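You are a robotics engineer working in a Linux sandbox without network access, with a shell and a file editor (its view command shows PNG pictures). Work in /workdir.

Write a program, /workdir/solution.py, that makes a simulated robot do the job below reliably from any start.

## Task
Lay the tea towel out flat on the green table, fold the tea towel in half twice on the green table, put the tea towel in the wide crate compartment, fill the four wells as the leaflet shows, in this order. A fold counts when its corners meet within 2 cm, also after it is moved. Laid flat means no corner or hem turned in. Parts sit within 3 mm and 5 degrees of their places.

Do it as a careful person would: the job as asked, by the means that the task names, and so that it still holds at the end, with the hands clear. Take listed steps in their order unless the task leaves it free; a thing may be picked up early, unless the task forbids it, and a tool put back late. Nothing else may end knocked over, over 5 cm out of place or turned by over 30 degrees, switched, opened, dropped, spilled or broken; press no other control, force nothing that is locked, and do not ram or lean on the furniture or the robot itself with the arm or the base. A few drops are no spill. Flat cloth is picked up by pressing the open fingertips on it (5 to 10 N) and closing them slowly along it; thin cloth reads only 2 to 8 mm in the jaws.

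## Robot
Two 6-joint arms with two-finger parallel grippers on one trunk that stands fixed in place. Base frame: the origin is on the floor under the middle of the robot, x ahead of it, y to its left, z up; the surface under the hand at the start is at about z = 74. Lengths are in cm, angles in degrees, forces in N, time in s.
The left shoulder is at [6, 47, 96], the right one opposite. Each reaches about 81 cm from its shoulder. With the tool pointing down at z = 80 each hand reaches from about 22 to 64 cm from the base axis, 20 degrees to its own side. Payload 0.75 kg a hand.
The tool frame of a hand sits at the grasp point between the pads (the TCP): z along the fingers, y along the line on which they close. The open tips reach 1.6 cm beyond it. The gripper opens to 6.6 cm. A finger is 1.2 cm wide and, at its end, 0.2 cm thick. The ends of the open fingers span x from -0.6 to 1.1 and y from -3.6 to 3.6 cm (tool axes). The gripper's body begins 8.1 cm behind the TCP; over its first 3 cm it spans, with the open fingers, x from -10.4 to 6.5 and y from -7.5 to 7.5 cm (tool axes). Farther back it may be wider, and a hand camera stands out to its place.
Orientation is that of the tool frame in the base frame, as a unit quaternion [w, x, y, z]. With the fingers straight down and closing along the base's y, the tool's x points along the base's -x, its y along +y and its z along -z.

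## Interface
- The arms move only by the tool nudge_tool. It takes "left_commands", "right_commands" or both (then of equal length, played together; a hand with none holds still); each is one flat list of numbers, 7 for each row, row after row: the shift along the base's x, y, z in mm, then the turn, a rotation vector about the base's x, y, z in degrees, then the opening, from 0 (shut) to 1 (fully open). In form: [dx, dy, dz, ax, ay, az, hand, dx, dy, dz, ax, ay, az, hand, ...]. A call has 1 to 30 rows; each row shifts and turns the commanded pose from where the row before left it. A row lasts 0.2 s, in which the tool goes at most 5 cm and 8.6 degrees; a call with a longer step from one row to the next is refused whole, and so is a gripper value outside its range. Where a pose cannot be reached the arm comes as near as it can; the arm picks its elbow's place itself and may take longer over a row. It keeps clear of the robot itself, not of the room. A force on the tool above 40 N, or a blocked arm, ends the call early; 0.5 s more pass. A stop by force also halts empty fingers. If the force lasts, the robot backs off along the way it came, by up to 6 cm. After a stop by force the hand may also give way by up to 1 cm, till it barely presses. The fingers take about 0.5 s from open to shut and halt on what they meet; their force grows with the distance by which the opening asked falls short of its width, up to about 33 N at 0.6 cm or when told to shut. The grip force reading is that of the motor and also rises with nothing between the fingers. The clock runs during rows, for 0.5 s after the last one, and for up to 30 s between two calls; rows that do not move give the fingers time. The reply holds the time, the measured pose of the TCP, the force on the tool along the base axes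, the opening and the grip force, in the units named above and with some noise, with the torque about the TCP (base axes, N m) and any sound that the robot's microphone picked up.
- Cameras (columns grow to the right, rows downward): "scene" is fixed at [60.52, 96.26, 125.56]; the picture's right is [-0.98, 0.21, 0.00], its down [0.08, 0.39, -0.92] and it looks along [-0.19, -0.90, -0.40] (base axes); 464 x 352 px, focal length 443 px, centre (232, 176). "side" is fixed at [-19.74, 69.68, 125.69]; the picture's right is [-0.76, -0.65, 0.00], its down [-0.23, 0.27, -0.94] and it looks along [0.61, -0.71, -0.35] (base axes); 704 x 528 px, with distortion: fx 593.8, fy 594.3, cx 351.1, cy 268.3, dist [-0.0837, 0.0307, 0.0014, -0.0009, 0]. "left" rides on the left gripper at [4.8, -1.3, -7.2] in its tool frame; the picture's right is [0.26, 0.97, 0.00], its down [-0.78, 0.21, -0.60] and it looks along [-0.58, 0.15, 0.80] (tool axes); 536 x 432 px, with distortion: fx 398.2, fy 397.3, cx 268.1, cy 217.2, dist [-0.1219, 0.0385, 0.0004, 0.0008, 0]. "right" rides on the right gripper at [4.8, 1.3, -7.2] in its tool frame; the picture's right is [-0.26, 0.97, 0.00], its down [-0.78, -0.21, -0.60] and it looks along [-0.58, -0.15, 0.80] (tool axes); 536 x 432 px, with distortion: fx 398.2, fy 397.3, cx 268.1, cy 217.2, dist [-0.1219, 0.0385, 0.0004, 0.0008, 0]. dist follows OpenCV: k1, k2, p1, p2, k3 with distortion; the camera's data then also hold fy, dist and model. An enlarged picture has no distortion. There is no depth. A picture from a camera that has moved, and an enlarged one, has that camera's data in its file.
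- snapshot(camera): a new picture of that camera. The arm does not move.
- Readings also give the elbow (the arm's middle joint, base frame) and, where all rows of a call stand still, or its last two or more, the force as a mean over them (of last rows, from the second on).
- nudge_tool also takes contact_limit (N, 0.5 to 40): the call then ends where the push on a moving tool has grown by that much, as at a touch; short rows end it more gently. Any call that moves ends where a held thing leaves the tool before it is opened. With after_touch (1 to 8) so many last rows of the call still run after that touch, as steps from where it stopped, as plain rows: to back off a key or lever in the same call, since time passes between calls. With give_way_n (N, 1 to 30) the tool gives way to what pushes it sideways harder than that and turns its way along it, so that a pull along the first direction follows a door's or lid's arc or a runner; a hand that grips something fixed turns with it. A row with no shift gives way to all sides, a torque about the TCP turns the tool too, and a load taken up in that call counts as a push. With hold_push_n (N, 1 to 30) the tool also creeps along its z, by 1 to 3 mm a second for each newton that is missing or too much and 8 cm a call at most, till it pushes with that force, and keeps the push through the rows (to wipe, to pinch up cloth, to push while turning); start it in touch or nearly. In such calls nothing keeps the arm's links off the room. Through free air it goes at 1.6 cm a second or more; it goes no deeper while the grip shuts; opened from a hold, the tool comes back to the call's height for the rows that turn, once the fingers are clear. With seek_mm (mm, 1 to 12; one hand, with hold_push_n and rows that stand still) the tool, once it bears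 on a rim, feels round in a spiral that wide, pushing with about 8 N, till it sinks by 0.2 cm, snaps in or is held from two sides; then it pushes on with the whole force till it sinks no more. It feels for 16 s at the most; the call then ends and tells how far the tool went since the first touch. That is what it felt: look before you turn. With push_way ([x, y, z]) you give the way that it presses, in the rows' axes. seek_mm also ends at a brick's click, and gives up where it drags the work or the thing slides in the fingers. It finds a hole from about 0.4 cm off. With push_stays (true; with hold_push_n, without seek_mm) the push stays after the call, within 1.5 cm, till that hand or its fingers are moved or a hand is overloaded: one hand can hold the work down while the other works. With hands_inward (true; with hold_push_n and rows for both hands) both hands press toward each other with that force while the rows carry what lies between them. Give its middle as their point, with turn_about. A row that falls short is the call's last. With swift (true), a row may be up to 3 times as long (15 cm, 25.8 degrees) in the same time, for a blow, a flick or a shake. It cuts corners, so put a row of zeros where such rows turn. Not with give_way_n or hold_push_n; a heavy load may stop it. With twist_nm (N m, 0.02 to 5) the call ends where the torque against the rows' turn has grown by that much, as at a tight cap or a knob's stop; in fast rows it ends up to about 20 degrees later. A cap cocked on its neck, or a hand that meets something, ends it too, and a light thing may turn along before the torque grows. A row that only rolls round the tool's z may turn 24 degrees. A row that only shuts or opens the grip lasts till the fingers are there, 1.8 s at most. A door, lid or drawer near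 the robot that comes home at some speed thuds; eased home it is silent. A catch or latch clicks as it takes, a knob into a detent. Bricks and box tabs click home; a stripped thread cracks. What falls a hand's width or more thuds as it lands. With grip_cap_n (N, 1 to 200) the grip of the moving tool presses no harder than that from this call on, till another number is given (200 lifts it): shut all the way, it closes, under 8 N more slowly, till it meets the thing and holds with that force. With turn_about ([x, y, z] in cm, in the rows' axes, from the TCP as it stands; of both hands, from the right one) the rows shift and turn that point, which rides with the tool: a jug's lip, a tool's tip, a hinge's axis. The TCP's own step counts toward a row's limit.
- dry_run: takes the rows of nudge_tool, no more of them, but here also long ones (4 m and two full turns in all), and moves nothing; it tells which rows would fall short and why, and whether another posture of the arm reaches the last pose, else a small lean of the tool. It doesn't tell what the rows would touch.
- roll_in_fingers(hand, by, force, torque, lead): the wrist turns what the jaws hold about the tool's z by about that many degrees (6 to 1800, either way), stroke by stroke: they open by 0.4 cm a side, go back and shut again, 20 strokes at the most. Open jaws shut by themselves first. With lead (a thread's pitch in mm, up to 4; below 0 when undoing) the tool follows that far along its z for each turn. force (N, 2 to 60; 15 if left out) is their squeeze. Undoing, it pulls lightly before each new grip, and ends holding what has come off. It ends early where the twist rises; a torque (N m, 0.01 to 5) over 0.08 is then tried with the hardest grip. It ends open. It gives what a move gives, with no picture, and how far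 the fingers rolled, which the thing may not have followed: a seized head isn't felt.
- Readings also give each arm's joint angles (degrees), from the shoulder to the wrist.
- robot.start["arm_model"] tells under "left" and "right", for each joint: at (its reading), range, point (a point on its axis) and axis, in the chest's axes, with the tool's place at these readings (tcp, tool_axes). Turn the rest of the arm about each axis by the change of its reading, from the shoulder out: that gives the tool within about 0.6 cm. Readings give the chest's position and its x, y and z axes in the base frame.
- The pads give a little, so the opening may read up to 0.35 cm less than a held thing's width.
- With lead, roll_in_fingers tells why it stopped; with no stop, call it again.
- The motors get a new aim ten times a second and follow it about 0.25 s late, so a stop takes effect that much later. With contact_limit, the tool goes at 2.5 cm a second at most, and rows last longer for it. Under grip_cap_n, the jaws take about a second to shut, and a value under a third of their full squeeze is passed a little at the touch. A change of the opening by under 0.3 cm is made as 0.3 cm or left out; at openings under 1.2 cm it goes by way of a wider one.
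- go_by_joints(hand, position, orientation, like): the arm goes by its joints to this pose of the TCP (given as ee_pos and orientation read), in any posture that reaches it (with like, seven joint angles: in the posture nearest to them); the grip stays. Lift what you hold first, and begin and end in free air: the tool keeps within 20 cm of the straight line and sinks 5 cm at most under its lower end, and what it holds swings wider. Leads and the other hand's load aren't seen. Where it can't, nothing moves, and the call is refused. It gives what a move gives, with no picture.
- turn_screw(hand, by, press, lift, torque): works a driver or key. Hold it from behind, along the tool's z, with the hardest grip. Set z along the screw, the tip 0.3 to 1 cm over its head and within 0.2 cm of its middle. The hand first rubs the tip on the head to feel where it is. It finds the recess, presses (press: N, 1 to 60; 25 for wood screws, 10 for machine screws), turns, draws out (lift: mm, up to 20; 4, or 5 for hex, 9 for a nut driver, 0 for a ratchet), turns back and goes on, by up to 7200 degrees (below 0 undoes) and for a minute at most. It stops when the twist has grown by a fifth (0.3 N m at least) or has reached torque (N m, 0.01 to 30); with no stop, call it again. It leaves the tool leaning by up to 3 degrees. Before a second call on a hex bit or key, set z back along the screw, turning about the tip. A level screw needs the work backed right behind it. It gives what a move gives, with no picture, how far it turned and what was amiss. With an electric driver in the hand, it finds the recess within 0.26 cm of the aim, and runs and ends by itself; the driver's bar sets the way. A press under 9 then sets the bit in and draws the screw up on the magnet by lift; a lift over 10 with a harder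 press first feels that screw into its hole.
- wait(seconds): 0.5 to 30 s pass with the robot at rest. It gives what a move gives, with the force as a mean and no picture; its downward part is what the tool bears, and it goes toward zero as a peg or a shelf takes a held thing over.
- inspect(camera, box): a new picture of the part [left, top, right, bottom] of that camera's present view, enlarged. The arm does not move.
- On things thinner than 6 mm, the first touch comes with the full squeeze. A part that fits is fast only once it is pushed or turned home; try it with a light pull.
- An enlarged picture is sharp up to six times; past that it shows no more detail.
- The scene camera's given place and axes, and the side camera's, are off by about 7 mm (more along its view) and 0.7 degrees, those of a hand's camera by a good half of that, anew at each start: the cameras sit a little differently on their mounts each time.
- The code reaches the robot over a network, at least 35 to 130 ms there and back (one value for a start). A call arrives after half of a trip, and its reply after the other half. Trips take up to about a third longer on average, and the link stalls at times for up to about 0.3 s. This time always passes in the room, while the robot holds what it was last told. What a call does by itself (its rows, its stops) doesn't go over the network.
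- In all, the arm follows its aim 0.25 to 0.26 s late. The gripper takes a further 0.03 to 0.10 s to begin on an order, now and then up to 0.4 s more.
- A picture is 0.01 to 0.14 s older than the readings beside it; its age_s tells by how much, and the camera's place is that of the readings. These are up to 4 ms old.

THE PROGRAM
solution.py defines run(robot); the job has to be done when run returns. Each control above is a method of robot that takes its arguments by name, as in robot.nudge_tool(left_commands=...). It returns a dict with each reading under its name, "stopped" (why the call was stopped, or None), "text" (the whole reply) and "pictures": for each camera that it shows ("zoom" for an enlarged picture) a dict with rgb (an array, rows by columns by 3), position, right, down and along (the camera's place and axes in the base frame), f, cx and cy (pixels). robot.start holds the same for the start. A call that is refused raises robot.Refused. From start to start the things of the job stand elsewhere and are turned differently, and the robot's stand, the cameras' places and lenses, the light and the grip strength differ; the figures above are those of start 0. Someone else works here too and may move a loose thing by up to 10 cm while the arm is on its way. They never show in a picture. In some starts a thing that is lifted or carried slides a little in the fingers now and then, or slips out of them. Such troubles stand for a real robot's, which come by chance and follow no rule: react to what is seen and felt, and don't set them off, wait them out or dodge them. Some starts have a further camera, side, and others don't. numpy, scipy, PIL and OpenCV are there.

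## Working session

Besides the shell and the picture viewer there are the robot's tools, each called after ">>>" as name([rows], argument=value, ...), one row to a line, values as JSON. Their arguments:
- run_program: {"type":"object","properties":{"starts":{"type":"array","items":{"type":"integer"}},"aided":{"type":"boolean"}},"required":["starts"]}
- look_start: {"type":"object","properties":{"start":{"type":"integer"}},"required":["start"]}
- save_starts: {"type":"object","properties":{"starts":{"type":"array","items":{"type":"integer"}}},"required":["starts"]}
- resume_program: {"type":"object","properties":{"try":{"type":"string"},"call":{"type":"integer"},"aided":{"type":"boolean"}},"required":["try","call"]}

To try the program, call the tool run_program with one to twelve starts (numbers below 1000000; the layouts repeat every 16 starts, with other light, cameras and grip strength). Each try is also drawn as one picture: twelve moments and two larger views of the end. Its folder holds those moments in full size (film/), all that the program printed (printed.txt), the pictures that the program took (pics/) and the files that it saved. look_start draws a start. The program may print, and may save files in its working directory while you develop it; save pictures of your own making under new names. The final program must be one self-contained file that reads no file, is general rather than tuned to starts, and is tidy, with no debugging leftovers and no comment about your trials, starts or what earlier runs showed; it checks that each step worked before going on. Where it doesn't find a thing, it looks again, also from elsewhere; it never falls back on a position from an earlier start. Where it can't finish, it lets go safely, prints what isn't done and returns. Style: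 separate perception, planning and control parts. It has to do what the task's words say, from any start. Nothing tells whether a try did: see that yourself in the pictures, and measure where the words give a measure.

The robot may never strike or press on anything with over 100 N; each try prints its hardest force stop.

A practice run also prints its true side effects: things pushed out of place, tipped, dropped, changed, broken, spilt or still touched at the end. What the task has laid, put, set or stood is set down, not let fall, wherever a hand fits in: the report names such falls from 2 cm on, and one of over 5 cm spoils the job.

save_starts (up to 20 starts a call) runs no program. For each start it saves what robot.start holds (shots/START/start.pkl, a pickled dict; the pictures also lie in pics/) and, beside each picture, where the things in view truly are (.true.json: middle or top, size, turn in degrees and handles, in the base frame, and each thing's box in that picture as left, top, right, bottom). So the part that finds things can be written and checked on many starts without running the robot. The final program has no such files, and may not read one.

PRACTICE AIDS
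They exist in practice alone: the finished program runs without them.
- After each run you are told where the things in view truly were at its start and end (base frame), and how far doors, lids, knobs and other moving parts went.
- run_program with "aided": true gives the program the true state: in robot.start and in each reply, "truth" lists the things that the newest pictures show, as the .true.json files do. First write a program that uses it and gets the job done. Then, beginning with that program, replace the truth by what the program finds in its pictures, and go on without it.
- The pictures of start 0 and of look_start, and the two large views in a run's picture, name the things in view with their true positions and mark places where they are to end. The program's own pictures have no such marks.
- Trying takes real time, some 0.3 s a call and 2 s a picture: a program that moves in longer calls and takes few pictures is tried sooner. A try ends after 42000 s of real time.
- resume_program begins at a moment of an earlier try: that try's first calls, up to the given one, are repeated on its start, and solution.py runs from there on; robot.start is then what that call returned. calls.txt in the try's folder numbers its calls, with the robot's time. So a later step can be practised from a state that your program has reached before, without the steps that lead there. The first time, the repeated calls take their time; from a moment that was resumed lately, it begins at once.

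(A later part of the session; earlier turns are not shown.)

```bash
cd /workdir; cat src/g_rig.py
```

```text
# ======================================================================================
# Control
# ======================================================================================

GRIP_FORCE = 15
CLOTH_Z = TABLE_Z + 0.2


class Rig:
    """Moves the hands to true poses, making up for joint errors, sag and friction."""

    ROW_TIME = 0.2

    def __init__(self, robot):
        self.robot = robot
        self.reading = robot.start
        self.arms = {h: Arm(h, robot.start) for h in HANDS}
        self.blocks = [STAND]
        self.width = {h: JAW_SPAN for h in HANDS}
        self.push = {h: 0.0 for h in HANDS}
        self.goal, self.aim, self.drag, self.pivot = {}, {}, {}, {}
        for hand in HANDS:
            self.drag[hand] = np.zeros(6)
            self.resync(hand)

    # ---- readings

    def read_joints(self, hand):
        return np.array(self.reading[hand + "_joint angles"], float)[Arm.JOINTS]

    def joints(self, hand):
        q = self.read_joints(hand)
        return q + self.arms[hand].offset(q)

    def pose(self, hand):
        return self.arms[hand].forward(self.joints(hand))

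    def opening(self, hand):
        return self.reading[hand + "_opening"]

    def force(self, hand):
        return np.array(self.reading[hand + "_force"], float)

    def look(self, hand):
        picture = self.robot.snapshot(camera=hand)["pictures"][hand]
        return View(picture, self.arms[hand], self.read_joints(hand), self.opening(hand))

    # ---- moving

    def aim_for(self, hand, q):
        """The pose to ask for so that the joints come to rest at the true angles q."""
        arm = self.arms[hand]
        return arm.forward(q - arm.offset(q) - arm.rest_error(q, self.drag[hand], self.push[hand]))

    def resync(self, hand):
        """Take the motors' aim anew from where the hand rests."""
        self.goal[hand] = self.pivot[hand] = self.joints(hand)
        self.aim[hand] = self.aim_for(hand, self.goal[hand])

    def target(self, hand):
        """The true pose that the hand was last sent to."""
        return self.arms[hand].forward(self.goal[hand])

    def next_row(self, hand, q, width, push):
        """The row that takes the hand on to the joint angles q."""
        self.push[hand] = push
        moved = q - self.pivot[hand]
        self.drag[hand] = np.where(abs(moved) > 0.2, np.sign(moved), self.drag[hand])
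        self.pivot[hand] = np.where(moved * self.drag[hand] > 0, q, self.pivot[hand])
        before, after = self.aim[hand], self.aim_for(hand, q)
        after = blend(before, after, 1 / max(1.0, pose_gap(before, after, 4.9, 8.4)))
        self.goal[hand], self.aim[hand], self.width[hand] = q, after, width
        return [*(after.p - before.p) * 10, *turn_vector(after.R @ before.R.T), min(1.0, width / JAW_SPAN)]

    def play(self, tracks, widths=None, pushes=None, **options):
        """Run rows of joint angles, jaw widths and downward pushes per hand; False if cut short."""
        count = max(len(track) for track in tracks.values())
        for first in range(0, count, 30):
            commands = {}
            for hand, track in tracks.items():
                columns = track, (widths or {}).get(hand, [self.width[hand]]), (pushes or {}).get(hand, [0.0])
                rows = [self.next_row(hand, *(column[min(i, len(column) - 1)] for column in columns))
                        for i in range(first, min(first + 30, count))]
                commands[hand + "_commands"] = [float(x) for row in rows for x in row]
            self.reading = self.robot.nudge_tool(**commands, **options)
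            if self.reading["stopped"] or "out of reach" in self.reading["text"]:
                for hand in tracks:
                    self.resync(hand)
                return False
        return True

    def track(self, hand, poses, counts, by_joints=False):
        """Joint angles row by row, from the hand's goal through the poses."""
        arm, track = self.arms[hand], []
        q, pose = self.goal[hand], self.target(hand)
        for goal, count in zip(poses, counts):
            end = arm.inverse(goal, -6)
            for share in np.arange(1, count + 1) / count:
                if by_joints and end is not None:
                    track.append(q + (end - q) * share)
                else:
                    track.append(arm.inverse(blend(pose, goal, share), -6))
            if any(step is None for step in track) or (by_joints and abs(end - q).max() > 200):
                raise Failure(f"the {hand} hand cannot reach {np.round(goal.p)}")
            q, pose = end, goal
        return track

    def follow(self, fine, speed, widths=None, ease=True, calm=False, **options):
        """Run finely stepped joint tracks at speed cm/s; calm ones do not set hanging cloth swinging."""
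        step, rows = min(speed * self.ROW_TIME, 3.6), 1e-6
        for hand, joints in fine.items():
            poses = [self.arms[hand].forward(q) for q in joints]
            gaps = [pose_gap(a, b, step, min(6.5, 2 + 2 * step)) for a, b in zip(poses, poses[1:])]
            rows = np.maximum(rows, np.maximum(gaps, abs(np.diff(joints, axis=0)).max(1) / 11))
        clock = np.r_[0, np.cumsum(rows)]
        times = np.linspace(0, clock[-1], math.ceil(clock[-1]) + 1)
        times = np.r_[times[1:-1], times[-1] - times[1] * np.array([0.35, 0.08] * (ease and not calm) + [0])]
        times = np.pad(times, 3 * calm, constant_values=(0, times[-1]))
        window = np.ones(4) / 4 if calm else np.ones(1)
        tracks = {h: list(np.array([np.convolve(np.interp(times, clock, q), window, "valid") for q in joints.T]).T)
                  for h, joints in fine.items()}
        return self.play(tracks, {h: [w] for h, w in (widths or {}).items()}, **options)

    def move(self, paths, speed=15.0, by_joints=False, **options):
        """Move the hands together through their poses (one or a list per hand)."""
        paths = {h: [p] if isinstance(p, Pose) else list(p) for h, p in paths.items()}
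        counts = np.max([[1 + int(pose_gap(a, b, 1.5, 4)) for a, b in zip([self.target(h)] + poses, poses)]
                         for h, poses in paths.items()], axis=0)
        fine = {h: np.array([self.goal[h]] + self.track(h, poses, counts, by_joints)) for h, poses in paths.items()}
        return self.follow(fine, speed, **options)

    def travel(self, goals, widths=None, speed=20.0, ease=True):
        """Take hands to poses by a free way; a hand that is in the way goes home."""
        ends = {h: self.arms[h].inverse(pose, -2) for h, pose in goals.items()}
        if any(q is None for q in ends.values()):
            raise Failure("a hand cannot reach its goal")
        stages = plan_travel(self.arms, self.goal, ends, self.blocks)
        for stage in stages:
            last = stage is stages[-1]
            if not self.follow(stage, speed, widths, ease and last) and not last:
                raise Failure("a hand was stopped on its way")

    def settle(self, hands, tolerance=0.15, tries=3):
        """Correct what the hands, in free air, are still off their goals."""
        for _ in range(tries):
            goals = {h: self.goal[h] for h in hands if norm(self.pose(h).p - self.target(h).p) > tolerance}
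            if not goals:
                return
            for hand in goals:
                self.resync(hand)
            self.play({h: [q, q] for h, q in goals.items()})

    def jaws(self, widths, rows=2, goals=None, **options):
        """Open or shut the jaws evenly over so many rows, while the hands go on to goals."""
        goals = {h: (goals or {}).get(h, raised(self.target(h), 0.02)) for h in widths}
        tracks = {h: self.track(h, [goals[h]], [rows + 1]) for h in widths}
        ramps = {h: np.linspace(self.width[h], w, rows + 1)[1:] for h, w in widths.items()}
        return self.play(tracks, ramps, **options)

    def tips(self):
        return {h: tip_of(self.target(h)) for h in HANDS}

    # ---- cloth

    def press(self, poses, push, starts=None):
        """Set the fingertips down with a push; returns how far above their poses they stop."""
        self.move(starts or {h: raised(pose, 1.2) for h, pose in poses.items()}, 8)
        self.settle(poses, 0.2, 2)
        self.play({h: self.track(h, [pose, pose], [3, 3]) for h, pose in poses.items()}, None,
                  {h: [0, 0, 0, push / 2, push] for h in poses})
        return {h: float(np.clip(self.pose(h).p[2] - pose.p[2], -0.5, 0.8)) for h, pose in poses.items()}

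    def wipe(self, paths, push, widths=None, **options):
        """Take the pressed fingertips through poses, one a row."""
        self.play({h: self.track(h, poses, [1] * len(poses)) for h, poses in paths.items()}, widths,
                  {h: [push] for h in paths}, **options)

    def pinch(self, pinches, push=10.0, rows=6):
        """Press the fingertips down, shut them along the table and lift them a little; a miss is tried once more."""
        z = CLOTH_Z
        self.travel({h: k.pose(k.width, z + 4) for h, k in pinches.items()}, {h: k.width for h, k in pinches.items()}, ease=False)
        for force in (push, push + 5):
            level = self.press({h: k.pose(k.width, z) for h, k in pinches.items()}, force)
            widths = {h: [k.width, *np.linspace(k.width, 0, rows + 1), 0, 0] for h, k in pinches.items()}
            self.wipe({h: [k.pose(max(0.4, w), z + level[h]) for w in widths[h][:-1]] for h, k in pinches.items()},
                      force, {h: steps[1:] for h, steps in widths.items()}, grip_cap_n=200)
            self.move({h: k.pose(0.4, z + 2.5) for h, k in pinches.items()}, 7, ease=False)
            pinches = {h: k for h, k in pinches.items() if not self.holds([h])}
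            if not pinches:
                return
            self.jaws({h: k.width for h, k in pinches.items()}, 2, {h: k.pose(k.width, z + 4) for h, k in pinches.items()})
        raise Failure("a pinch missed the towel")

    def unpinch(self, pinches, draws, push=7.0, rows=6):
        """Set pinched ridges down, open them out along the table, and draw the cloth taut."""
        z, shares = CLOTH_Z, np.linspace(0, 1, rows + 1)[1:]
        level = self.press({h: k.pose(0.4, z) for h, k in pinches.items()}, push,
                           {h: k.pose(0.4, z + 1.6, k.out) for h, k in pinches.items()})
        widths = {h: 0.4 + (k.width - 0.4) * shares for h, k in pinches.items()}
        self.wipe({h: [k.pose(w, z + level[h]) for w in [0.4, *widths[h]]]
                   + [k.pose(k.width, z + level[h], draws[h] * t) for t in (0, 0.25, 0.5, 0.75, 1, 1)]
                   for h, k in pinches.items()}, push, widths)
        self.move({h: k.pose(k.width, z + 3.5, draws[h]) for h, k in pinches.items()}, 8, ease=False)

    def iron(self, poses, push=7.0):
        """Press creases flat under the nearly shut fingertips."""
        self.move({h: raised(pose, 3.5) for h, pose in poses.items()}, 10, widths={h: 1.3 for h in poses}, ease=False)
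        self.play({h: self.track(h, [pose, pose, raised(pose, 3.5)], [5, 3, 3]) for h, pose in poses.items()}, None,
                  {h: [0] * 5 + [push] * 3 + [0] for h in poses})

    def holds(self, hands, thickness=0.08):
        return all(self.opening(h) >= thickness for h in hands)

    def carry(self, pinches, stations, speed=None, **options):
        """Take pinched cloth through stations (a point and a turn per hand); one a row if no speed is given."""
        paths = {h: [k.carried(*station[h]) for station in stations] for h, k in pinches.items()}
        for hand, pinch in pinches.items():
            pinch.turn = stations[-1][hand][1]
        for _ in range(3):
            if speed:
                done = self.move(paths, speed, by_joints=True, **options)
            else:
                done = self.play({h: self.track(h, poses, [1] * len(poses), True) for h, poses in paths.items()})
            if "force" in (self.reading["stopped"] or "") or not self.holds(pinches):
                raise Failure("the towel was lost or caught on its way")
            if done:
                return
            passed = np.argmin(sum(norm([pose.p for pose in poses] - self.target(h).p) for h, poses in paths.items()))
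            paths = {h: poses[min(passed + 1, len(poses) - 1):] for h, poses in paths.items()}

    def let_go(self, pinches, width=3.5, rise=5.0):
        """Open the outer fingers only, and rise."""
        outs = {h: at_height(along(heading(k.out) + k.turn), 0.0) for h, k in pinches.items()}
        tips = {h: self.tips()[h] + outs[h] * (width / 2 - 0.2) for h in pinches}
        self.jaws({h: width for h in pinches}, 4, {h: k.carried(tips[h]) for h, k in pinches.items()})
        self.move({h: k.carried(tips[h] + UP * rise) for h, k in pinches.items()}, 10, ease=False)

    def skid(self, hand, poses, width, push, hover=2.5):
        """Slide cloth over the table under the open fingertips."""
        self.travel(dict(HOME, **{hand: raised(poses[0], hover)}), {hand: width}, ease=False)
        level = self.press({hand: poses[0]}, push)[hand]
        self.wipe({hand: [raised(pose, level) for pose in poses[1:] + poses[-1:]]}, push)
        self.resync(hand)
        self.move({hand: raised(self.target(hand), hover + 0.5)}, 8, ease=False)

    def set_down_cloth(self):
        """Lower whatever cloth the hands hold, and open them."""
        tips = {h: tip for h, tip in self.tips().items() if self.width[h] < 0.1}
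        if tips:
            clear = min(block.distance(at_height(tip, TABLE_Z + 3)) for block in self.blocks for tip in tips.values()) > 8
            drop = max(0, min(tip[2] for tip in tips.values()) - TABLE_Z - (5 if clear else 12))
            self.move({h: reaching(self.arms[h], tip - UP * drop, self.target(h).R, -2) for h, tip in tips.items()},
                      12, by_joints=True)
            self.jaws({h: JAW_SPAN for h in tips})

    # ---- items

    def back_off(self, hand, way):
        """Draw the hand back along its fingers, if they are down among the things."""
        if tip_of(self.target(hand))[2] < CRUISE_Z - 3:
            self.move({hand: drawn_back(self.target(hand), way)}, 12, ease=False)

    def grip(self, hand, width):
        """Shut the jaws gently; True if they hold something about that wide."""
        self.jaws({hand: 0.0}, 2, grip_cap_n=GRIP_FORCE)
        self.play({hand: [self.goal[hand]] * 2})
        return abs(self.opening(hand) + 0.15 - width) < 0.5
```

```bash
cd /workdir; sed -n 170,202p src/f_plan.py; sed -n 1,270p src/h_job.py
```

```text
    def __init__(self, near_edge, left_edge, crate):
        self.near_edge, self.left_edge = near_edge, left_edge
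        self.shift = max(0.0, near_edge - 23.5)
        crate_side = crate.p[1] + CRATE_SIZE[1] / 2
        self.hanging = np.array([44 + self.shift, max(-15.0, crate_side + 8.5)])
        self.towel_y = max(-3.0, crate_side + 31.5)
        self.lane_x = 38.0
        self.packet = np.array([42.0 + self.shift, -1.0])
        self.handovers = np.array([[32, 0], [30, -4], [36, 0]]) + [self.shift, 0]
        self.clearings = np.array([[44, 16], [42, 26], [46, 6]])

    def room_from_towel(self, xy):
        """How far a place is from everything that the towel sweeps over."""
        x, y = xy[..., 0] - self.shift, xy[..., 1]
        return np.maximum(x - 67, np.minimum(x - 50, y - self.towel_y - 24.5))

    def parking_places(self, shoulder, taken):
        """Free places out of the towel's way, the handiest first."""
        grid = np.array(list(itertools.product(np.arange(50, 78, 0.5), np.arange(self.left_edge - 4.5, 10, -0.5))))
        grid = grid[(self.room_from_towel(grid) > 3.5) & np.all([norm(grid - xy[:2]) > 7.5 for xy in taken], axis=0)]
        return grid[np.argsort(norm(grid - shoulder[:2]))]


def block_of(solid, pose):
    """The obstacle that a thing is."""
    yaw = heading(max(pose.R.T[:2], key=lambda axis: norm(axis[:2])))
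    extent = solid.points @ pose.R.T @ rot(2, yaw)
    slope = LEAFLET_SIZE[0] / 2 / LEAFLET_SIZE[2] if solid is LEAFLET else 0.0
    return Block(pose.p, yaw, extent[:, :2].max(0), pose.p[2] + extent[:, 2].max(), slope)


# ---- pinching, sliding and carrying cloth



# ======================================================================================
# The job
# ======================================================================================

class Scene:
    """What is known of the things on the table, and the looks that keep it up to date."""

    def __init__(self, rig):
        self.rig = rig
        self.crate = self.leaflet = self.layout = self.towel = self.towel_centre = None
        self.towel_heading = 90
        self.places = {}
        self.confirmed = set()

    def things(self, but=None):
        things = [(CRATE, self.crate), (LEAFLET, self.leaflet), *self.places.items()]
        return [(solid, pose) for solid, pose in things if pose is not None and solid is not but]

    def blocks(self, but=None):
        return [STAND, *itertools.starmap(block_of, self.things(but))]

    def note(self, item, pose):
        self.places[item] = pose
        self.confirmed.discard(item)
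        self.rig.blocks = self.blocks()

    def place_of(self, item):
        if self.places[item] is None:
            self.find_item(item)
        return self.places[item]

    def look(self, spots, distance):
        """A picture from each hand that is given a spot to look at."""
        self.rig.travel(plan_looks(self.rig.arms, spots, distance, self.rig.blocks), {h: JAW_SPAN for h in spots})
        return [self.rig.look(h) for h in spots]

    def look_at(self, spot, distance):
        return self.look({"left" if spot[1] > 0 else "right": spot}, distance)

    def look_around(self):
        return [view for x, y in ((32, 34), (58, 32), (58, 10), (32, 10))
                for view in self.look({"left": (x, y), "right": (x, y - 40)}, 44)]

    def survey(self):
        """Look over the table, calibrate the arms on the pictures, and find everything."""
        rig, views = self.rig, []
        for poses in survey_poses():
            rig.travel(poses, {h: JAW_SPAN for h in HANDS})
            views += [rig.look(h) for h in HANDS]
        if calibrate_by_features(rig.arms, Matches(views)) < 0.5:
            raise Failure("the hand cameras' pictures do not fit together")
        for hand in HANDS:
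            rig.resync(hand)
        top = TopView(views, (15, -90), (92, 62), 0.3)
        self.crate = find_crate(views, top)
        self.leaflet = find_leaflet(views, top, self.crate)
        self.layout = Layout(find_near_edge(top), find_left_edge(top), self.crate)
        for item in ITEMS:
            self.note(item, self.spot_item(item, views))
        self.towel_centre = self.outline(views[:12]).centre

    def spot_item(self, item, views):
        return item.find(views, self.things(), (53, -11), (36, 74))

    def find_item(self, item, near=None):
        """Look for an item around a place, and failing that everywhere."""
        before, pose = self.places[item], None
        self.note(item, None)
        if near is not None:
            views = self.look_at(near, 34) + self.look_at(near + [0, 5, 0], 42)
            pose = item.find(views, self.things(), near, 18)
        pose = pose or self.spot_item(item, self.look_around())
        if pose is None:
            raise Failure(f"the {item.name} is not in sight")
        self.note(item, pose)
        if before and norm(pose.p - before.p) < 0.8:
            self.confirmed.add(item)

    def outline(self, views):
        low, high = np.array([self.layout.near_edge + 0.8, -50]), np.array([78, self.layout.left_edge - 1.5])
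        return Towel(views, low, high, self.blocks(), along(self.towel_heading))

    def see_towel(self, views):
        """The towel's outline from these views, and from more where they miss some of it."""
        try:
            towel = self.outline(views)
        except Failure:
            views = self.look_around()
            towel = self.outline(views)
        for distance in (36, 44, 30):
            if towel.unseen() is not None:
                views = views + self.look_at(towel.unseen(), distance)
                towel = self.outline(views)
        self.towel, self.towel_centre = towel, towel.centre
        return towel

    def see_heap(self):
        return self.see_towel(self.look({h: self.towel_centre + [0, 4 * SIDE[h]] for h in HANDS}, 42))

    def see_spread(self, *xs):
        """The towel where it has been laid, from above both its ends."""
        rounds = [{h: (x + self.layout.shift, self.layout.towel_y + 19 * SIDE[h]) for h in HANDS} for x in xs]
        return self.see_towel([view for spots in rounds for view in self.look(spots, 34)])


class TowelWork:
    """Flattens the towel, folds it twice and lays it in the crate."""

    # How far beyond the laid towel's middle and how high the hands are, row by row, while they cast it flat.
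    CAST = [(16.6, 27.5), (12.2, 25.5), (8.6, 22.3), (5.6, 18.6), (2.6, 14.9), (-0.4, 12.2)]
    OVERHANG = 3.3
    LANDING = 0.7
    SIDE_LANDING = 0.6
    DROP = 1.5
    LAY = (2, 15.5), (7, 13), (11, 10.3), (19, 2.6), (20.5, 1.2)
    PACKET_HEADING = 180

    def __init__(self, rig, scene):
        self.rig, self.scene, self.arms = rig, scene, rig.arms

    # ---- laying it flat

    def flatten(self, towel=None):
        """Hang the towel by a hem and lay it out, till it is seen to lie flat."""
        towel = towel or self.scene.see_heap()
        for _ in range(8):
            if towel.measures(TOWEL_LENGTH, TOWEL_WIDTH, 1.5):
                return
            try:
                hem, pull = self.choose_hem(towel)
                pinches = plan_hem_pinches(self.arms, hem, self.rig.blocks)
                if pinches is None:
                    self.pull_nearer(towel, pull)
                    towel = self.scene.see_heap()
                else:
                    self.lay_out(*self.take_long_hem(hem, pinches))
                    towel = self.scene.see_spread(56, 33)
            except Failure:
                self.rig.set_down_cloth()
                towel = self.scene.see_heap()
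        raise Failure("the towel does not lie flat")

    def choose_hem(self, towel):
        """The likeliest hem, and the pull that would bring it within easy reach."""
        options = [(likeness, hem, plan_pull(self.arms, towel, hem, self.scene.layout.near_edge)) for likeness, hem in towel.hems()]
        return cheapest(((norm(pull) / 25 - likeness - hem.long * (1 + 0.4 * hem.side), (hem, pull))
                         for likeness, hem, pull in options), "take the towel by a hem")

    def pull_nearer(self, towel, pull):
        hand, poses = plan_towel_slide(self.arms, towel, pull)
        self.rig.skid(hand, poses, 4.5, 4, 7)
        self.scene.towel_centre = towel.centre + (poses[-1].p - poses[0].p)[:2]

    def take_long_hem(self, hem, pinches):
        """Get both hands onto the corners of a long hem, starting from this hem; also gives the cloth's side."""
        self.rig.pinch(pinches)
        if not hem.long:
            left, right = (pinches[h].insets for h in HANDS)
            self.trail(Sheet(pinches, min(hem.length + 1, TOWEL_WIDTH) - 0.5 - left[1] - right[1], 180, left[0] - right[0]))
            pinches["right"] = self.take_trailing_corner()
        length = min(hem.length + 1, TOWEL_LENGTH + 0.3) if hem.long else TOWEL_LENGTH
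        return Sheet(pinches, length - sum(k.insets[0] for k in pinches.values()), 90), hem.side

    def trail(self, sheet):
        """Hang the towel by a short hem and trail the other onto the table; the left hand keeps its corner."""
        rig, (x, y), (left, right) = self.rig, self.scene.layout.hanging, (sheet.pinches[h] for h in HANDS)
        top = TOWEL_LENGTH - right.insets[0] + 3
        rig.carry(sheet.pinches, sheet.hoisted(rig.tips(), x, y, top), 18, calm=True)
        rig.carry(sheet.pinches, [sheet.at(x, y + 7, top - 5.5), sheet.at(x, 6, top - 6.5 + y)], 14, calm=True)
        rig.jaws({"right": JAW_SPAN})
        rig.move({"left": [left.carried(np.array([x - 12, max(10, y + 22), 96])), left.carried(np.array([x - 12, y + 28, 93]))],
                  "right": [right.carried(np.array([x + 11, -6, 106])), self.trailing_view(34)]}, 20, by_joints=True)

    def trailing_view(self, distance):
        return viewing_pose("right", at_height(self.scene.layout.hanging + [-8, 3], TABLE_Z), distance, tool_axes(45))

    def take_trailing_corner(self):
        corner = other_way(self.scene.outline([self.rig.look("right")]).outermost(-135))
        pinch = cheapest(ridge_pinches(self.arms["right"], corner, CORNER_CREST, 0, 90, self.rig.blocks), "pinch the towel's corner")
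        self.rig.pinch({"right": pinch})
        return pinch

    def lay_out(self, sheet, side):
        """Hang the towel by a long hem, cast its free hem onto the table on that side and lay the rest from there."""
        rig, layout = self.rig, self.scene.layout
        more = 5.5 - np.mean([k.insets[1] for k in sheet.pinches.values()])

        def at(beyond, height):
            return sheet.at(43.3 + layout.shift + side * beyond, layout.towel_y, height)

        rig.carry(sheet.pinches, sheet.hoisted(rig.tips(), 43.3 + layout.shift + side * 10.2, layout.towel_y, 29.7 + more)
                  + [at(21.2, 28.5 + more)], 16, calm=True)
        rig.carry(sheet.pinches, [at(beyond, height + more) for beyond, height in self.CAST])
        rig.carry(sheet.pinches, [at(-9.8 - more, 3.0)], 12)
        ridges = {h: k.undone_at(at(-9.5 - more, 0)[h][0][:2]) for h, k in sheet.pinches.items()}
        draws = {h: np.array([-1.9 * side, 0.5 * SIDE[h]]) for h in HANDS}
        rig.unpinch(ridges, draws)
        rig.iron({h: k.pose(k.width, CLOTH_Z, draws[h]) for h, k in ridges.items()})

    # ---- folding

    def unfold(self, strip):
        """Hang the folded strip by its upper hem and lay it flat again."""
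        corners = {h: Corner(p + strip.away * 0.6, strip.leftward * -SIDE[h], strip.away)
                   for h, p in zip(HANDS, strip.corners[[3, 0]])}
        hem = Hem(corners, TOWEL_LENGTH, True, 1)
        self.lay_out(*self.take_long_hem(hem, plan_hem_pinches(self.arms, hem, self.rig.blocks)))
        self.flatten(self.scene.see_spread(56, 33))

    def fold_lengthwise(self):
        """Lift the towel by its middle line, so that its halves hang together, and lay it down."""
        rig, flat, x, y = self.rig, self.scene.towel.quad, 28 + self.scene.layout.shift, self.scene.layout.towel_y
        pinches = {h: plan_crease_pinch(self.arms[h], flat, rig.blocks) for h in HANDS}
        rig.pinch(pinches)
        sheet = Sheet(pinches, norm(pinches["left"].spot - pinches["right"].spot), 90)
        rig.carry(pinches, sheet.hoisted(rig.tips(), *flat.centre, 17.5) + [sheet.at(x, y, 17.5)], 12, calm=True)
        rig.carry(pinches, [sheet.at(x + ahead, y, height) for ahead, height in
                            self.LAY], 13)
        rig.let_go(pinches, rise=7)
        strip = self.scene.see_spread(42)
        if not strip.measures(TOWEL_LENGTH, TOWEL_WIDTH / 2, 2.6):
            raise Failure("the first fold is not even")

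    def slide_over_edge(self, strip, length):
        """Slide the strip till its left end overhangs the table; returns its corners and the edge's y."""
        x, edge = self.scene.layout.lane_x, self.scene.layout.left_edge
        for _ in range(4):
            start = strip.ends["right"] + strip.leftward * (length - 6)
            goal = np.array([x, edge + self.OVERHANG - 6])
            self.rig.skid("left", plan_skid(self.arms["left"], start, goal, (heading(strip.leftward) - 180, -90),
                                            TABLE_Z + 0.4), 5, 6)
            views = self.scene.look({"left": (x, edge - 3), "right": (x, edge - 37)}, 32)
            edge = find_left_edge(TopView(views[:1], (x - 16, edge - 6), (x + 16, edge + 6), 0.1))
            strip = self.scene.see_towel(views).quad
            if abs((strip.ends["right"] + strip.leftward * length)[1] - edge - self.OVERHANG) < 1.0:
                return strip, edge
        raise Failure("the towel cannot be slid over the table's edge")

    def take_overhang(self, strip, length, edge):
        """Take both layers of the overhanging end by their faces; returns how deep they are in the jaws."""
        rig = self.rig
        reach = (edge + 0.5 - strip.ends["right"][1]) / strip.leftward[1]
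        hand = EndFold(self.arms["left"], strip.ends["right"], strip.leftward, reach)
        rig.travel({"left": hand.at(7, 13, -78)}, {"left": 6.2}, ease=False)
        rig.move({"left": [hand.at(7, -0.3, -78), hand.at(1, -0.3, -78)]}, 12)
        rig.settle(["left"], 0.2, 2)
        rig.move({"left": hand.at(0, -0.3, -78)}, 6)
        rig.jaws({"left": 0.0}, 6, {"left": hand.at(0, 0.3, -78)}, grip_cap_n=200)
        rig.play({"left": [rig.goal["left"]] * 2})
        if not rig.holds(["left"]):
            raise Failure("the jaws missed the towel's end")
        draw = np.clip(8 - strip.ends["right"][1], 0, 15)
        rig.move({"left": [hand.at(draw * 0.3, 4, -70), hand.at(draw, 12, -55)]}, 10, by_joints=True)
        return length - reach

    def fold_across(self):
        """Lay the strip's left end onto its right end."""
        rig, strip = self.rig, self.scene.towel.quad
        length = float(np.clip(strip.lengths.mean(), 44.8, 46.0))
        strip, edge = self.slide_over_edge(strip, length)
        depth = self.take_overhang(strip, length, edge)
        lying = self.scene.outline(self.scene.look({"right": (self.scene.layout.lane_x, max(10, edge - 37))}, 32))
        corner = lying.outermost(-135).p
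        way = unit(rig.tips()["left"][:2] - (corner + lying.outermost(-45).p) / 2)
        end = corner - across(way) * (strip.widths[1] / 2 - self.SIDE_LANDING)
        rig.travel({"right": HOME["right"]}, ease=False)
        hand = EndFold(self.arms["left"], end, way, depth + self.LANDING)
        rig.move({"left": [hand.at(*step) for step in ((28, 13.5, -25), (20, 16, -5), (11, 12.8, 15), (4, 7.5, 27))]},
```

```bash
cd /workdir; sed -n 270,520p src/h_job.py
```

```text
        rig.move({"left": [hand.at(*step) for step in ((28, 13.5, -25), (20, 16, -5), (11, 12.8, 15), (4, 7.5, 27))]},
                 11, by_joints=True)
        rig.move({"left": [hand.at(0.3, 3.5, 35), hand.at(-0.2, 1.0, 35)]}, 7, by_joints=True)
        rig.jaws({"left": 1.6}, 3, {"left": hand.at(0.2, 1.4, 35)})
        rig.move({"left": [hand.at(-depth - 1, 1.6, 25), hand.at(-depth - 3, 6, 10)]}, 7, ease=False)
        self.see_packet("left", end + hand.way * TOWEL_LENGTH / 4)

    def see_packet(self, hand, spot):
        packet = self.scene.see_towel(self.scene.look({hand: spot}, 36))
        if not packet.measures(TOWEL_LENGTH / 2, TOWEL_WIDTH / 2, 3.0):
            raise Failure("the second fold is not even")
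        return packet.quad

    # ---- into the crate

    def take_packet(self, packet):
        """Slide the folded towel to the right hand, which pinches all four layers of its closed end."""
        rig, goal = self.rig, self.scene.layout.packet
        yaws = heading(packet.leftward) - self.PACKET_HEADING - 55, -55
        rig.skid("left", plan_skid(self.arms["left"], packet.centre, goal, yaws, TABLE_Z + 0.6), 6, 5)
        rig.travel({"left": HOME["left"]}, ease=False)
        self.scene.towel_heading = self.PACKET_HEADING
        packet = self.see_packet("right", goal - [3, 0])
        turn = wrap(heading(self.scene.crate.R[:, 0]) + 180 - heading(packet.leftward))
        pinches = {"right": plan_packet_pinch(self.arms["right"], packet, turn, rig.blocks)}
        rig.pinch(pinches, 7, 8)
        return pinches

    def pack(self):
        """Hang the folded towel from its closed end and trail it into the crate's wide compartment."""
        rig, crate = self.rig, self.scene.crate
        pinches = self.take_packet(self.scene.towel.quad)
        pinch, start = pinches["right"], rig.tips()["right"][:2]
        hang, end = TOWEL_LENGTH / 2 - SCOOP_DEPTH, 11.6 - SCOOP_DEPTH

        def over(x):
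            return (crate.p + crate.R @ at_height(COMPARTMENT - [x, 0], 0.0))[:2]

        def at(xy, height, share=1.0):
            return {"right": (at_height(xy, CRATE_FLOOR_Z + height), pinch.goal * share)}

        inward = -pinch.out
        rig.carry(pinches, [at(start + inward * 2, 8, 0), at(start + inward * 8, hang + 2, 0), at(start + inward * 7, hang + 6, 0.1),
                            at((start + over(-15)) / 2, hang + 6, 0.5), at(over(-10), hang + 6), at(over(-11), hang + 2)],
                  12, calm=True)
        rig.carry(pinches, [at(over(-7), hang - 1.5), at(over(end - 4.6), 8), at(over(end), 3.5), at(over(end), self.DROP)], 8)
        rig.let_go(pinches, 5, 4)
        rig.iron({"right": pinch.carried(at_height(over(end + SCOOP_DEPTH / 2), CRATE_FLOOR_Z + 0.6))})
        rig.move({"right": raised(rig.target("right"), 8)}, ease=False)
        views = self.scene.look({"right": over(-4)}, 36) + self.scene.look({"right": over(6)}, 36)
        self.scene.crate = refit_crate(views, crate, 1.0)
        inside, on_walls = towel_in_crate(views, self.scene.crate)
        if not 250 < inside < 430 or on_walls > 3:
            raise Failure("the towel does not lie folded inside the compartment")


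class ItemWork:
    """Moves the four items: out of the towel's way, and later into their wells."""

    # Where an item is set, try by try, beside the place at which its well is seen.
    SEARCH = [(0, 0), (0, 0), (0.3, 0), (-0.3, 0), (0, 0.35), (0, -0.35)]

    def __init__(self, rig, scene):
        self.rig, self.scene = rig, scene

    def plan(self, hand, item, goals, for_well=False):
        return plan_move(self.rig.arms[hand], item, self.scene.place_of(item), goals, self.scene.blocks(item), for_well)

    # ---- one move

    def pick(self, hand, item, grip):
        """Take an item after a last look at it; returns the pose that it had."""
        rig, pose = self.rig, self.scene.place_of(item)
        tool = moved_by(pose, grip.tool)
        hover = 2.5 + ((tip_of(tool) - pose.p - item.points @ pose.R.T) @ tool.R[:, 2]).max()
        rig.travel(dict(HOME, **{hand: drawn_back(tool, min(hover, 7.0))}), {hand: jaw_width(grip)})
        views = [rig.look(hand)]
        seen = item.fit(views, pose, 1.0)
        if item.agreement(views, seen) > 0.55 and item.coloured(views, seen)[0] > 100:
            pose = Pose(seen.p, pose.R if item.round and standing(pose) else seen.R)
        elif item not in self.scene.confirmed:
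            raise Failure(f"the {item.name} is not where it was")
        tool = moved_by(pose, grip.tool)
        rig.move({hand: drawn_back(tool, hover - 1.8)}, 8)
        rig.settle([hand], 0.12, 2)
        if not (rig.move({hand: tool}, 8) and rig.grip(hand, grip.width)):
            raise Failure(f"the jaws missed the {item.name}")
        return pose

    def bring(self, hand, grip, poses, speed, **options):
        """Move a held item through tool poses."""
        if not (self.rig.move({hand: poses}, speed, **options) and self.rig.holds([hand], grip.width - 0.7)):
            raise Failure("an item was lost or caught on its way")

    def carry(self, hand, item, grip, start, goal):
        path = plan_carry(self.rig.arms[hand], item, grip, start, goal, self.scene.blocks(item))
        if path is None:
            raise Failure(f"there is no free way for the {item.name}")
        self.bring(hand, grip, path[0], 8, ease=False)
        self.bring(hand, grip, path[1:], 16, by_joints=True)

    def tool_for(self, hand, item, grip, goal):
        """The hand's pose that puts the held item at a goal, after a look at how it sits in the fingers."""
        view, tool = self.rig.look(hand), self.rig.pose(hand)
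        axes = tool.R @ grip.tool.R.T
        return moved_by(goal, relative(tool, item.fit_held(view, Pose(tool.p - axes @ grip.tool.p, axes), tool)))

    def stand(self, hand, item, grip, goal):
        self.bring(hand, grip, raised(moved_by(goal, grip.tool), 0.05), 7)

    def insert(self, hand, item, grip, goal):
        """Lower the held item into its well; where it lands on the rim, lift it and aim anew."""
        rig = self.rig

        def sinks(height):
            self.bring(hand, grip, raised(tool, height), 4)
            return rig.pose(hand).p[2] - tool.p[2] - height

        for shift in self.SEARCH:
            tool = self.tool_for(hand, item, grip, Pose(goal.p + at_height(shift, 0.0), goal.R))
            self.bring(hand, grip, raised(tool, WELL_DEPTH + 0.7), 6)
            rig.settle([hand], 0.07, 3)
            if sinks(WELL_DEPTH - 1.0) < 0.4 and sinks(0.0) < 0.8:
                return
            self.bring(hand, grip, raised(tool, WELL_DEPTH + 2), 6)
        raise Failure("an item does not go into its well")

    def put_back(self, hand, item, grip, start):
        rig, tool = self.rig, moved_by(start, grip.tool)
        z = max(rig.target(hand).p[2], tool.p[2] + 6.5)
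        way = [Pose(at_height(pose.p, z), pose.R) for pose in (rig.target(hand), tool)]
        with contextlib.suppress(Failure):
            self.bring(hand, grip, way + [tool], 10, by_joints=True)

    def transfer(self, hand, item, grip, goal, set_down, play):
        """Take an item to a goal and open the jaws by that play; False if it had to be looked for again."""
        rig, start, done = self.rig, None, False
        try:
            start = self.pick(hand, item, grip)
            self.carry(hand, item, grip, start, goal)
            set_down(hand, item, grip, goal)
            done = True
        except Failure:
            if start and rig.holds([hand], grip.width - 0.7):
                self.put_back(hand, item, grip, start)
        near = tip_of(rig.target(hand))
        if rig.width[hand] < 0.1:
            rig.jaws({hand: min(JAW_SPAN, grip.width + play)}, 3)
        rig.back_off(hand, item.hold + 3.0)
        if done:
            self.scene.note(item, goal)
        else:
            self.scene.find_item(item, near)
        return done

    def shift(self, item, spots, clearings):
        """Stand an item on the first spot that a hand can take it to; a lying one may go by way of a clearing."""
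        pose, arms = self.scene.place_of(item), self.rig.arms
        options = [(hand, standing_at(item, spot)) for spot in spots for hand in HANDS]
        if not standing(pose):
            options += [(hand, standing_at(item, spot)) for spot in clearings for hand in HANDS]
            options += [(hand, lying_at(item, spot, pose, arms[hand].shoulder)) for spot in clearings for hand in HANDS]
        for hand, goals in options:
            plan = self.plan(hand, item, goals)
            if plan:
                self.transfer(hand, item, *plan, self.stand, 2.0)
                return
        if standing(pose):
            raise Failure(f"there is no way to move the {item.name}")
        hand = "left" if pose.p[1] > 0 else "right"
        poses = plan_drag(arms[hand], pose, self.scene.layout.clearings[0], self.scene.blocks(item))
        self.rig.skid(hand, poses, 1.5, 4)
        self.scene.find_item(item, tip_of(poses[-1]))

    # ---- the steps

    def clear_table(self):
        """Put the items where the towel will not touch them."""
        layout, shoulder = self.scene.layout, self.rig.arms["left"].shoulder
        for _ in range(14):
            places = {item: self.scene.place_of(item) for item in ITEMS}
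            in_way = [item for item, pose in places.items() if layout.room_from_towel(pose.p) < 2.8]
            if not in_way:
                return
            item = min(in_way, key=lambda item: norm(places[item].p - shoulder - [50, 0, 0]))
            others = [pose.p for other, pose in places.items() if other is not item]
            places = layout.parking_places(shoulder, others)
            self.shift(item, places[:200:20], places[:60:20])
        raise Failure("the items cannot be put out of the towel's way")

    def look_into_well(self, item, distance):
        well = at_height(seated_in(item, self.scene.crate)[0].p, TABLE_Z + CRATE_SIZE[2])
        self.rig.travel({"right": viewing_pose("right", well, distance, tool_axes(90))}, {"right": JAW_SPAN})
        return self.rig.look("right")

    def see_well(self, item):
        """Find the empty wells exactly, from just above this item's."""
        scene = self.scene
        for distance in (20, 26, 32):
            view = self.look_into_well(item, distance)
            crate, share = align_wells(view, scene.crate, ITEMS[ITEMS.index(item):])
            if share > 0.4:
                scene.crate = crate
                return
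            scene.crate = refit_crate([view], CRATE.resting(scene.crate.p, heading(scene.crate.R[:, 0])), 2.0)
        raise Failure(f"the well for the {item.name} is not in sight")

    def fill_well(self, item):
        """Bring an item within the right hand's reach and seat it in its well."""
        scene = self.scene

        def plan():
            return standing(scene.place_of(item)) and self.plan("right", item, seated_in(item, scene.crate), True)

        for _ in range(12):
            if plan():
                self.see_well(item)
            found = plan()
            if not found:
                self.shift(item, scene.layout.handovers, scene.layout.clearings)
            elif self.transfer("right", item, *found, self.insert, 1.0):
                if any(shows_seated(self.look_into_well(item, far), item, scene.place_of(item)) for far in (26, 33)):
                    return
                scene.find_item(item)
        raise Failure(f"the {item.name} does not go into its well")


def run(robot):
    rig = Rig(robot)
    scene = Scene(rig)
    towel, items = TowelWork(rig, scene), ItemWork(rig, scene)
    steps = [("find the things", scene.survey), ("make room for the towel", items.clear_table),
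             ("lay the towel flat", towel.flatten), ("fold it", towel.fold_lengthwise),
             ("fold it again", towel.fold_across), ("put it in the crate", towel.pack)]
    steps += [(f"put the {item.name} in its well", partial(items.fill_well, item)) for item in ITEMS]
    for done, (_, step) in enumerate(steps):
        try:
            step()
        except (Failure, robot.Refused) as trouble:
            print(f"Stopped: {trouble}. Not done: {', '.join(name for name, _ in steps[done:])}.")
            break
    with contextlib.suppress(Failure, robot.Refused):
        rig.set_down_cloth()
        rig.travel(HOME, ease=False)
```

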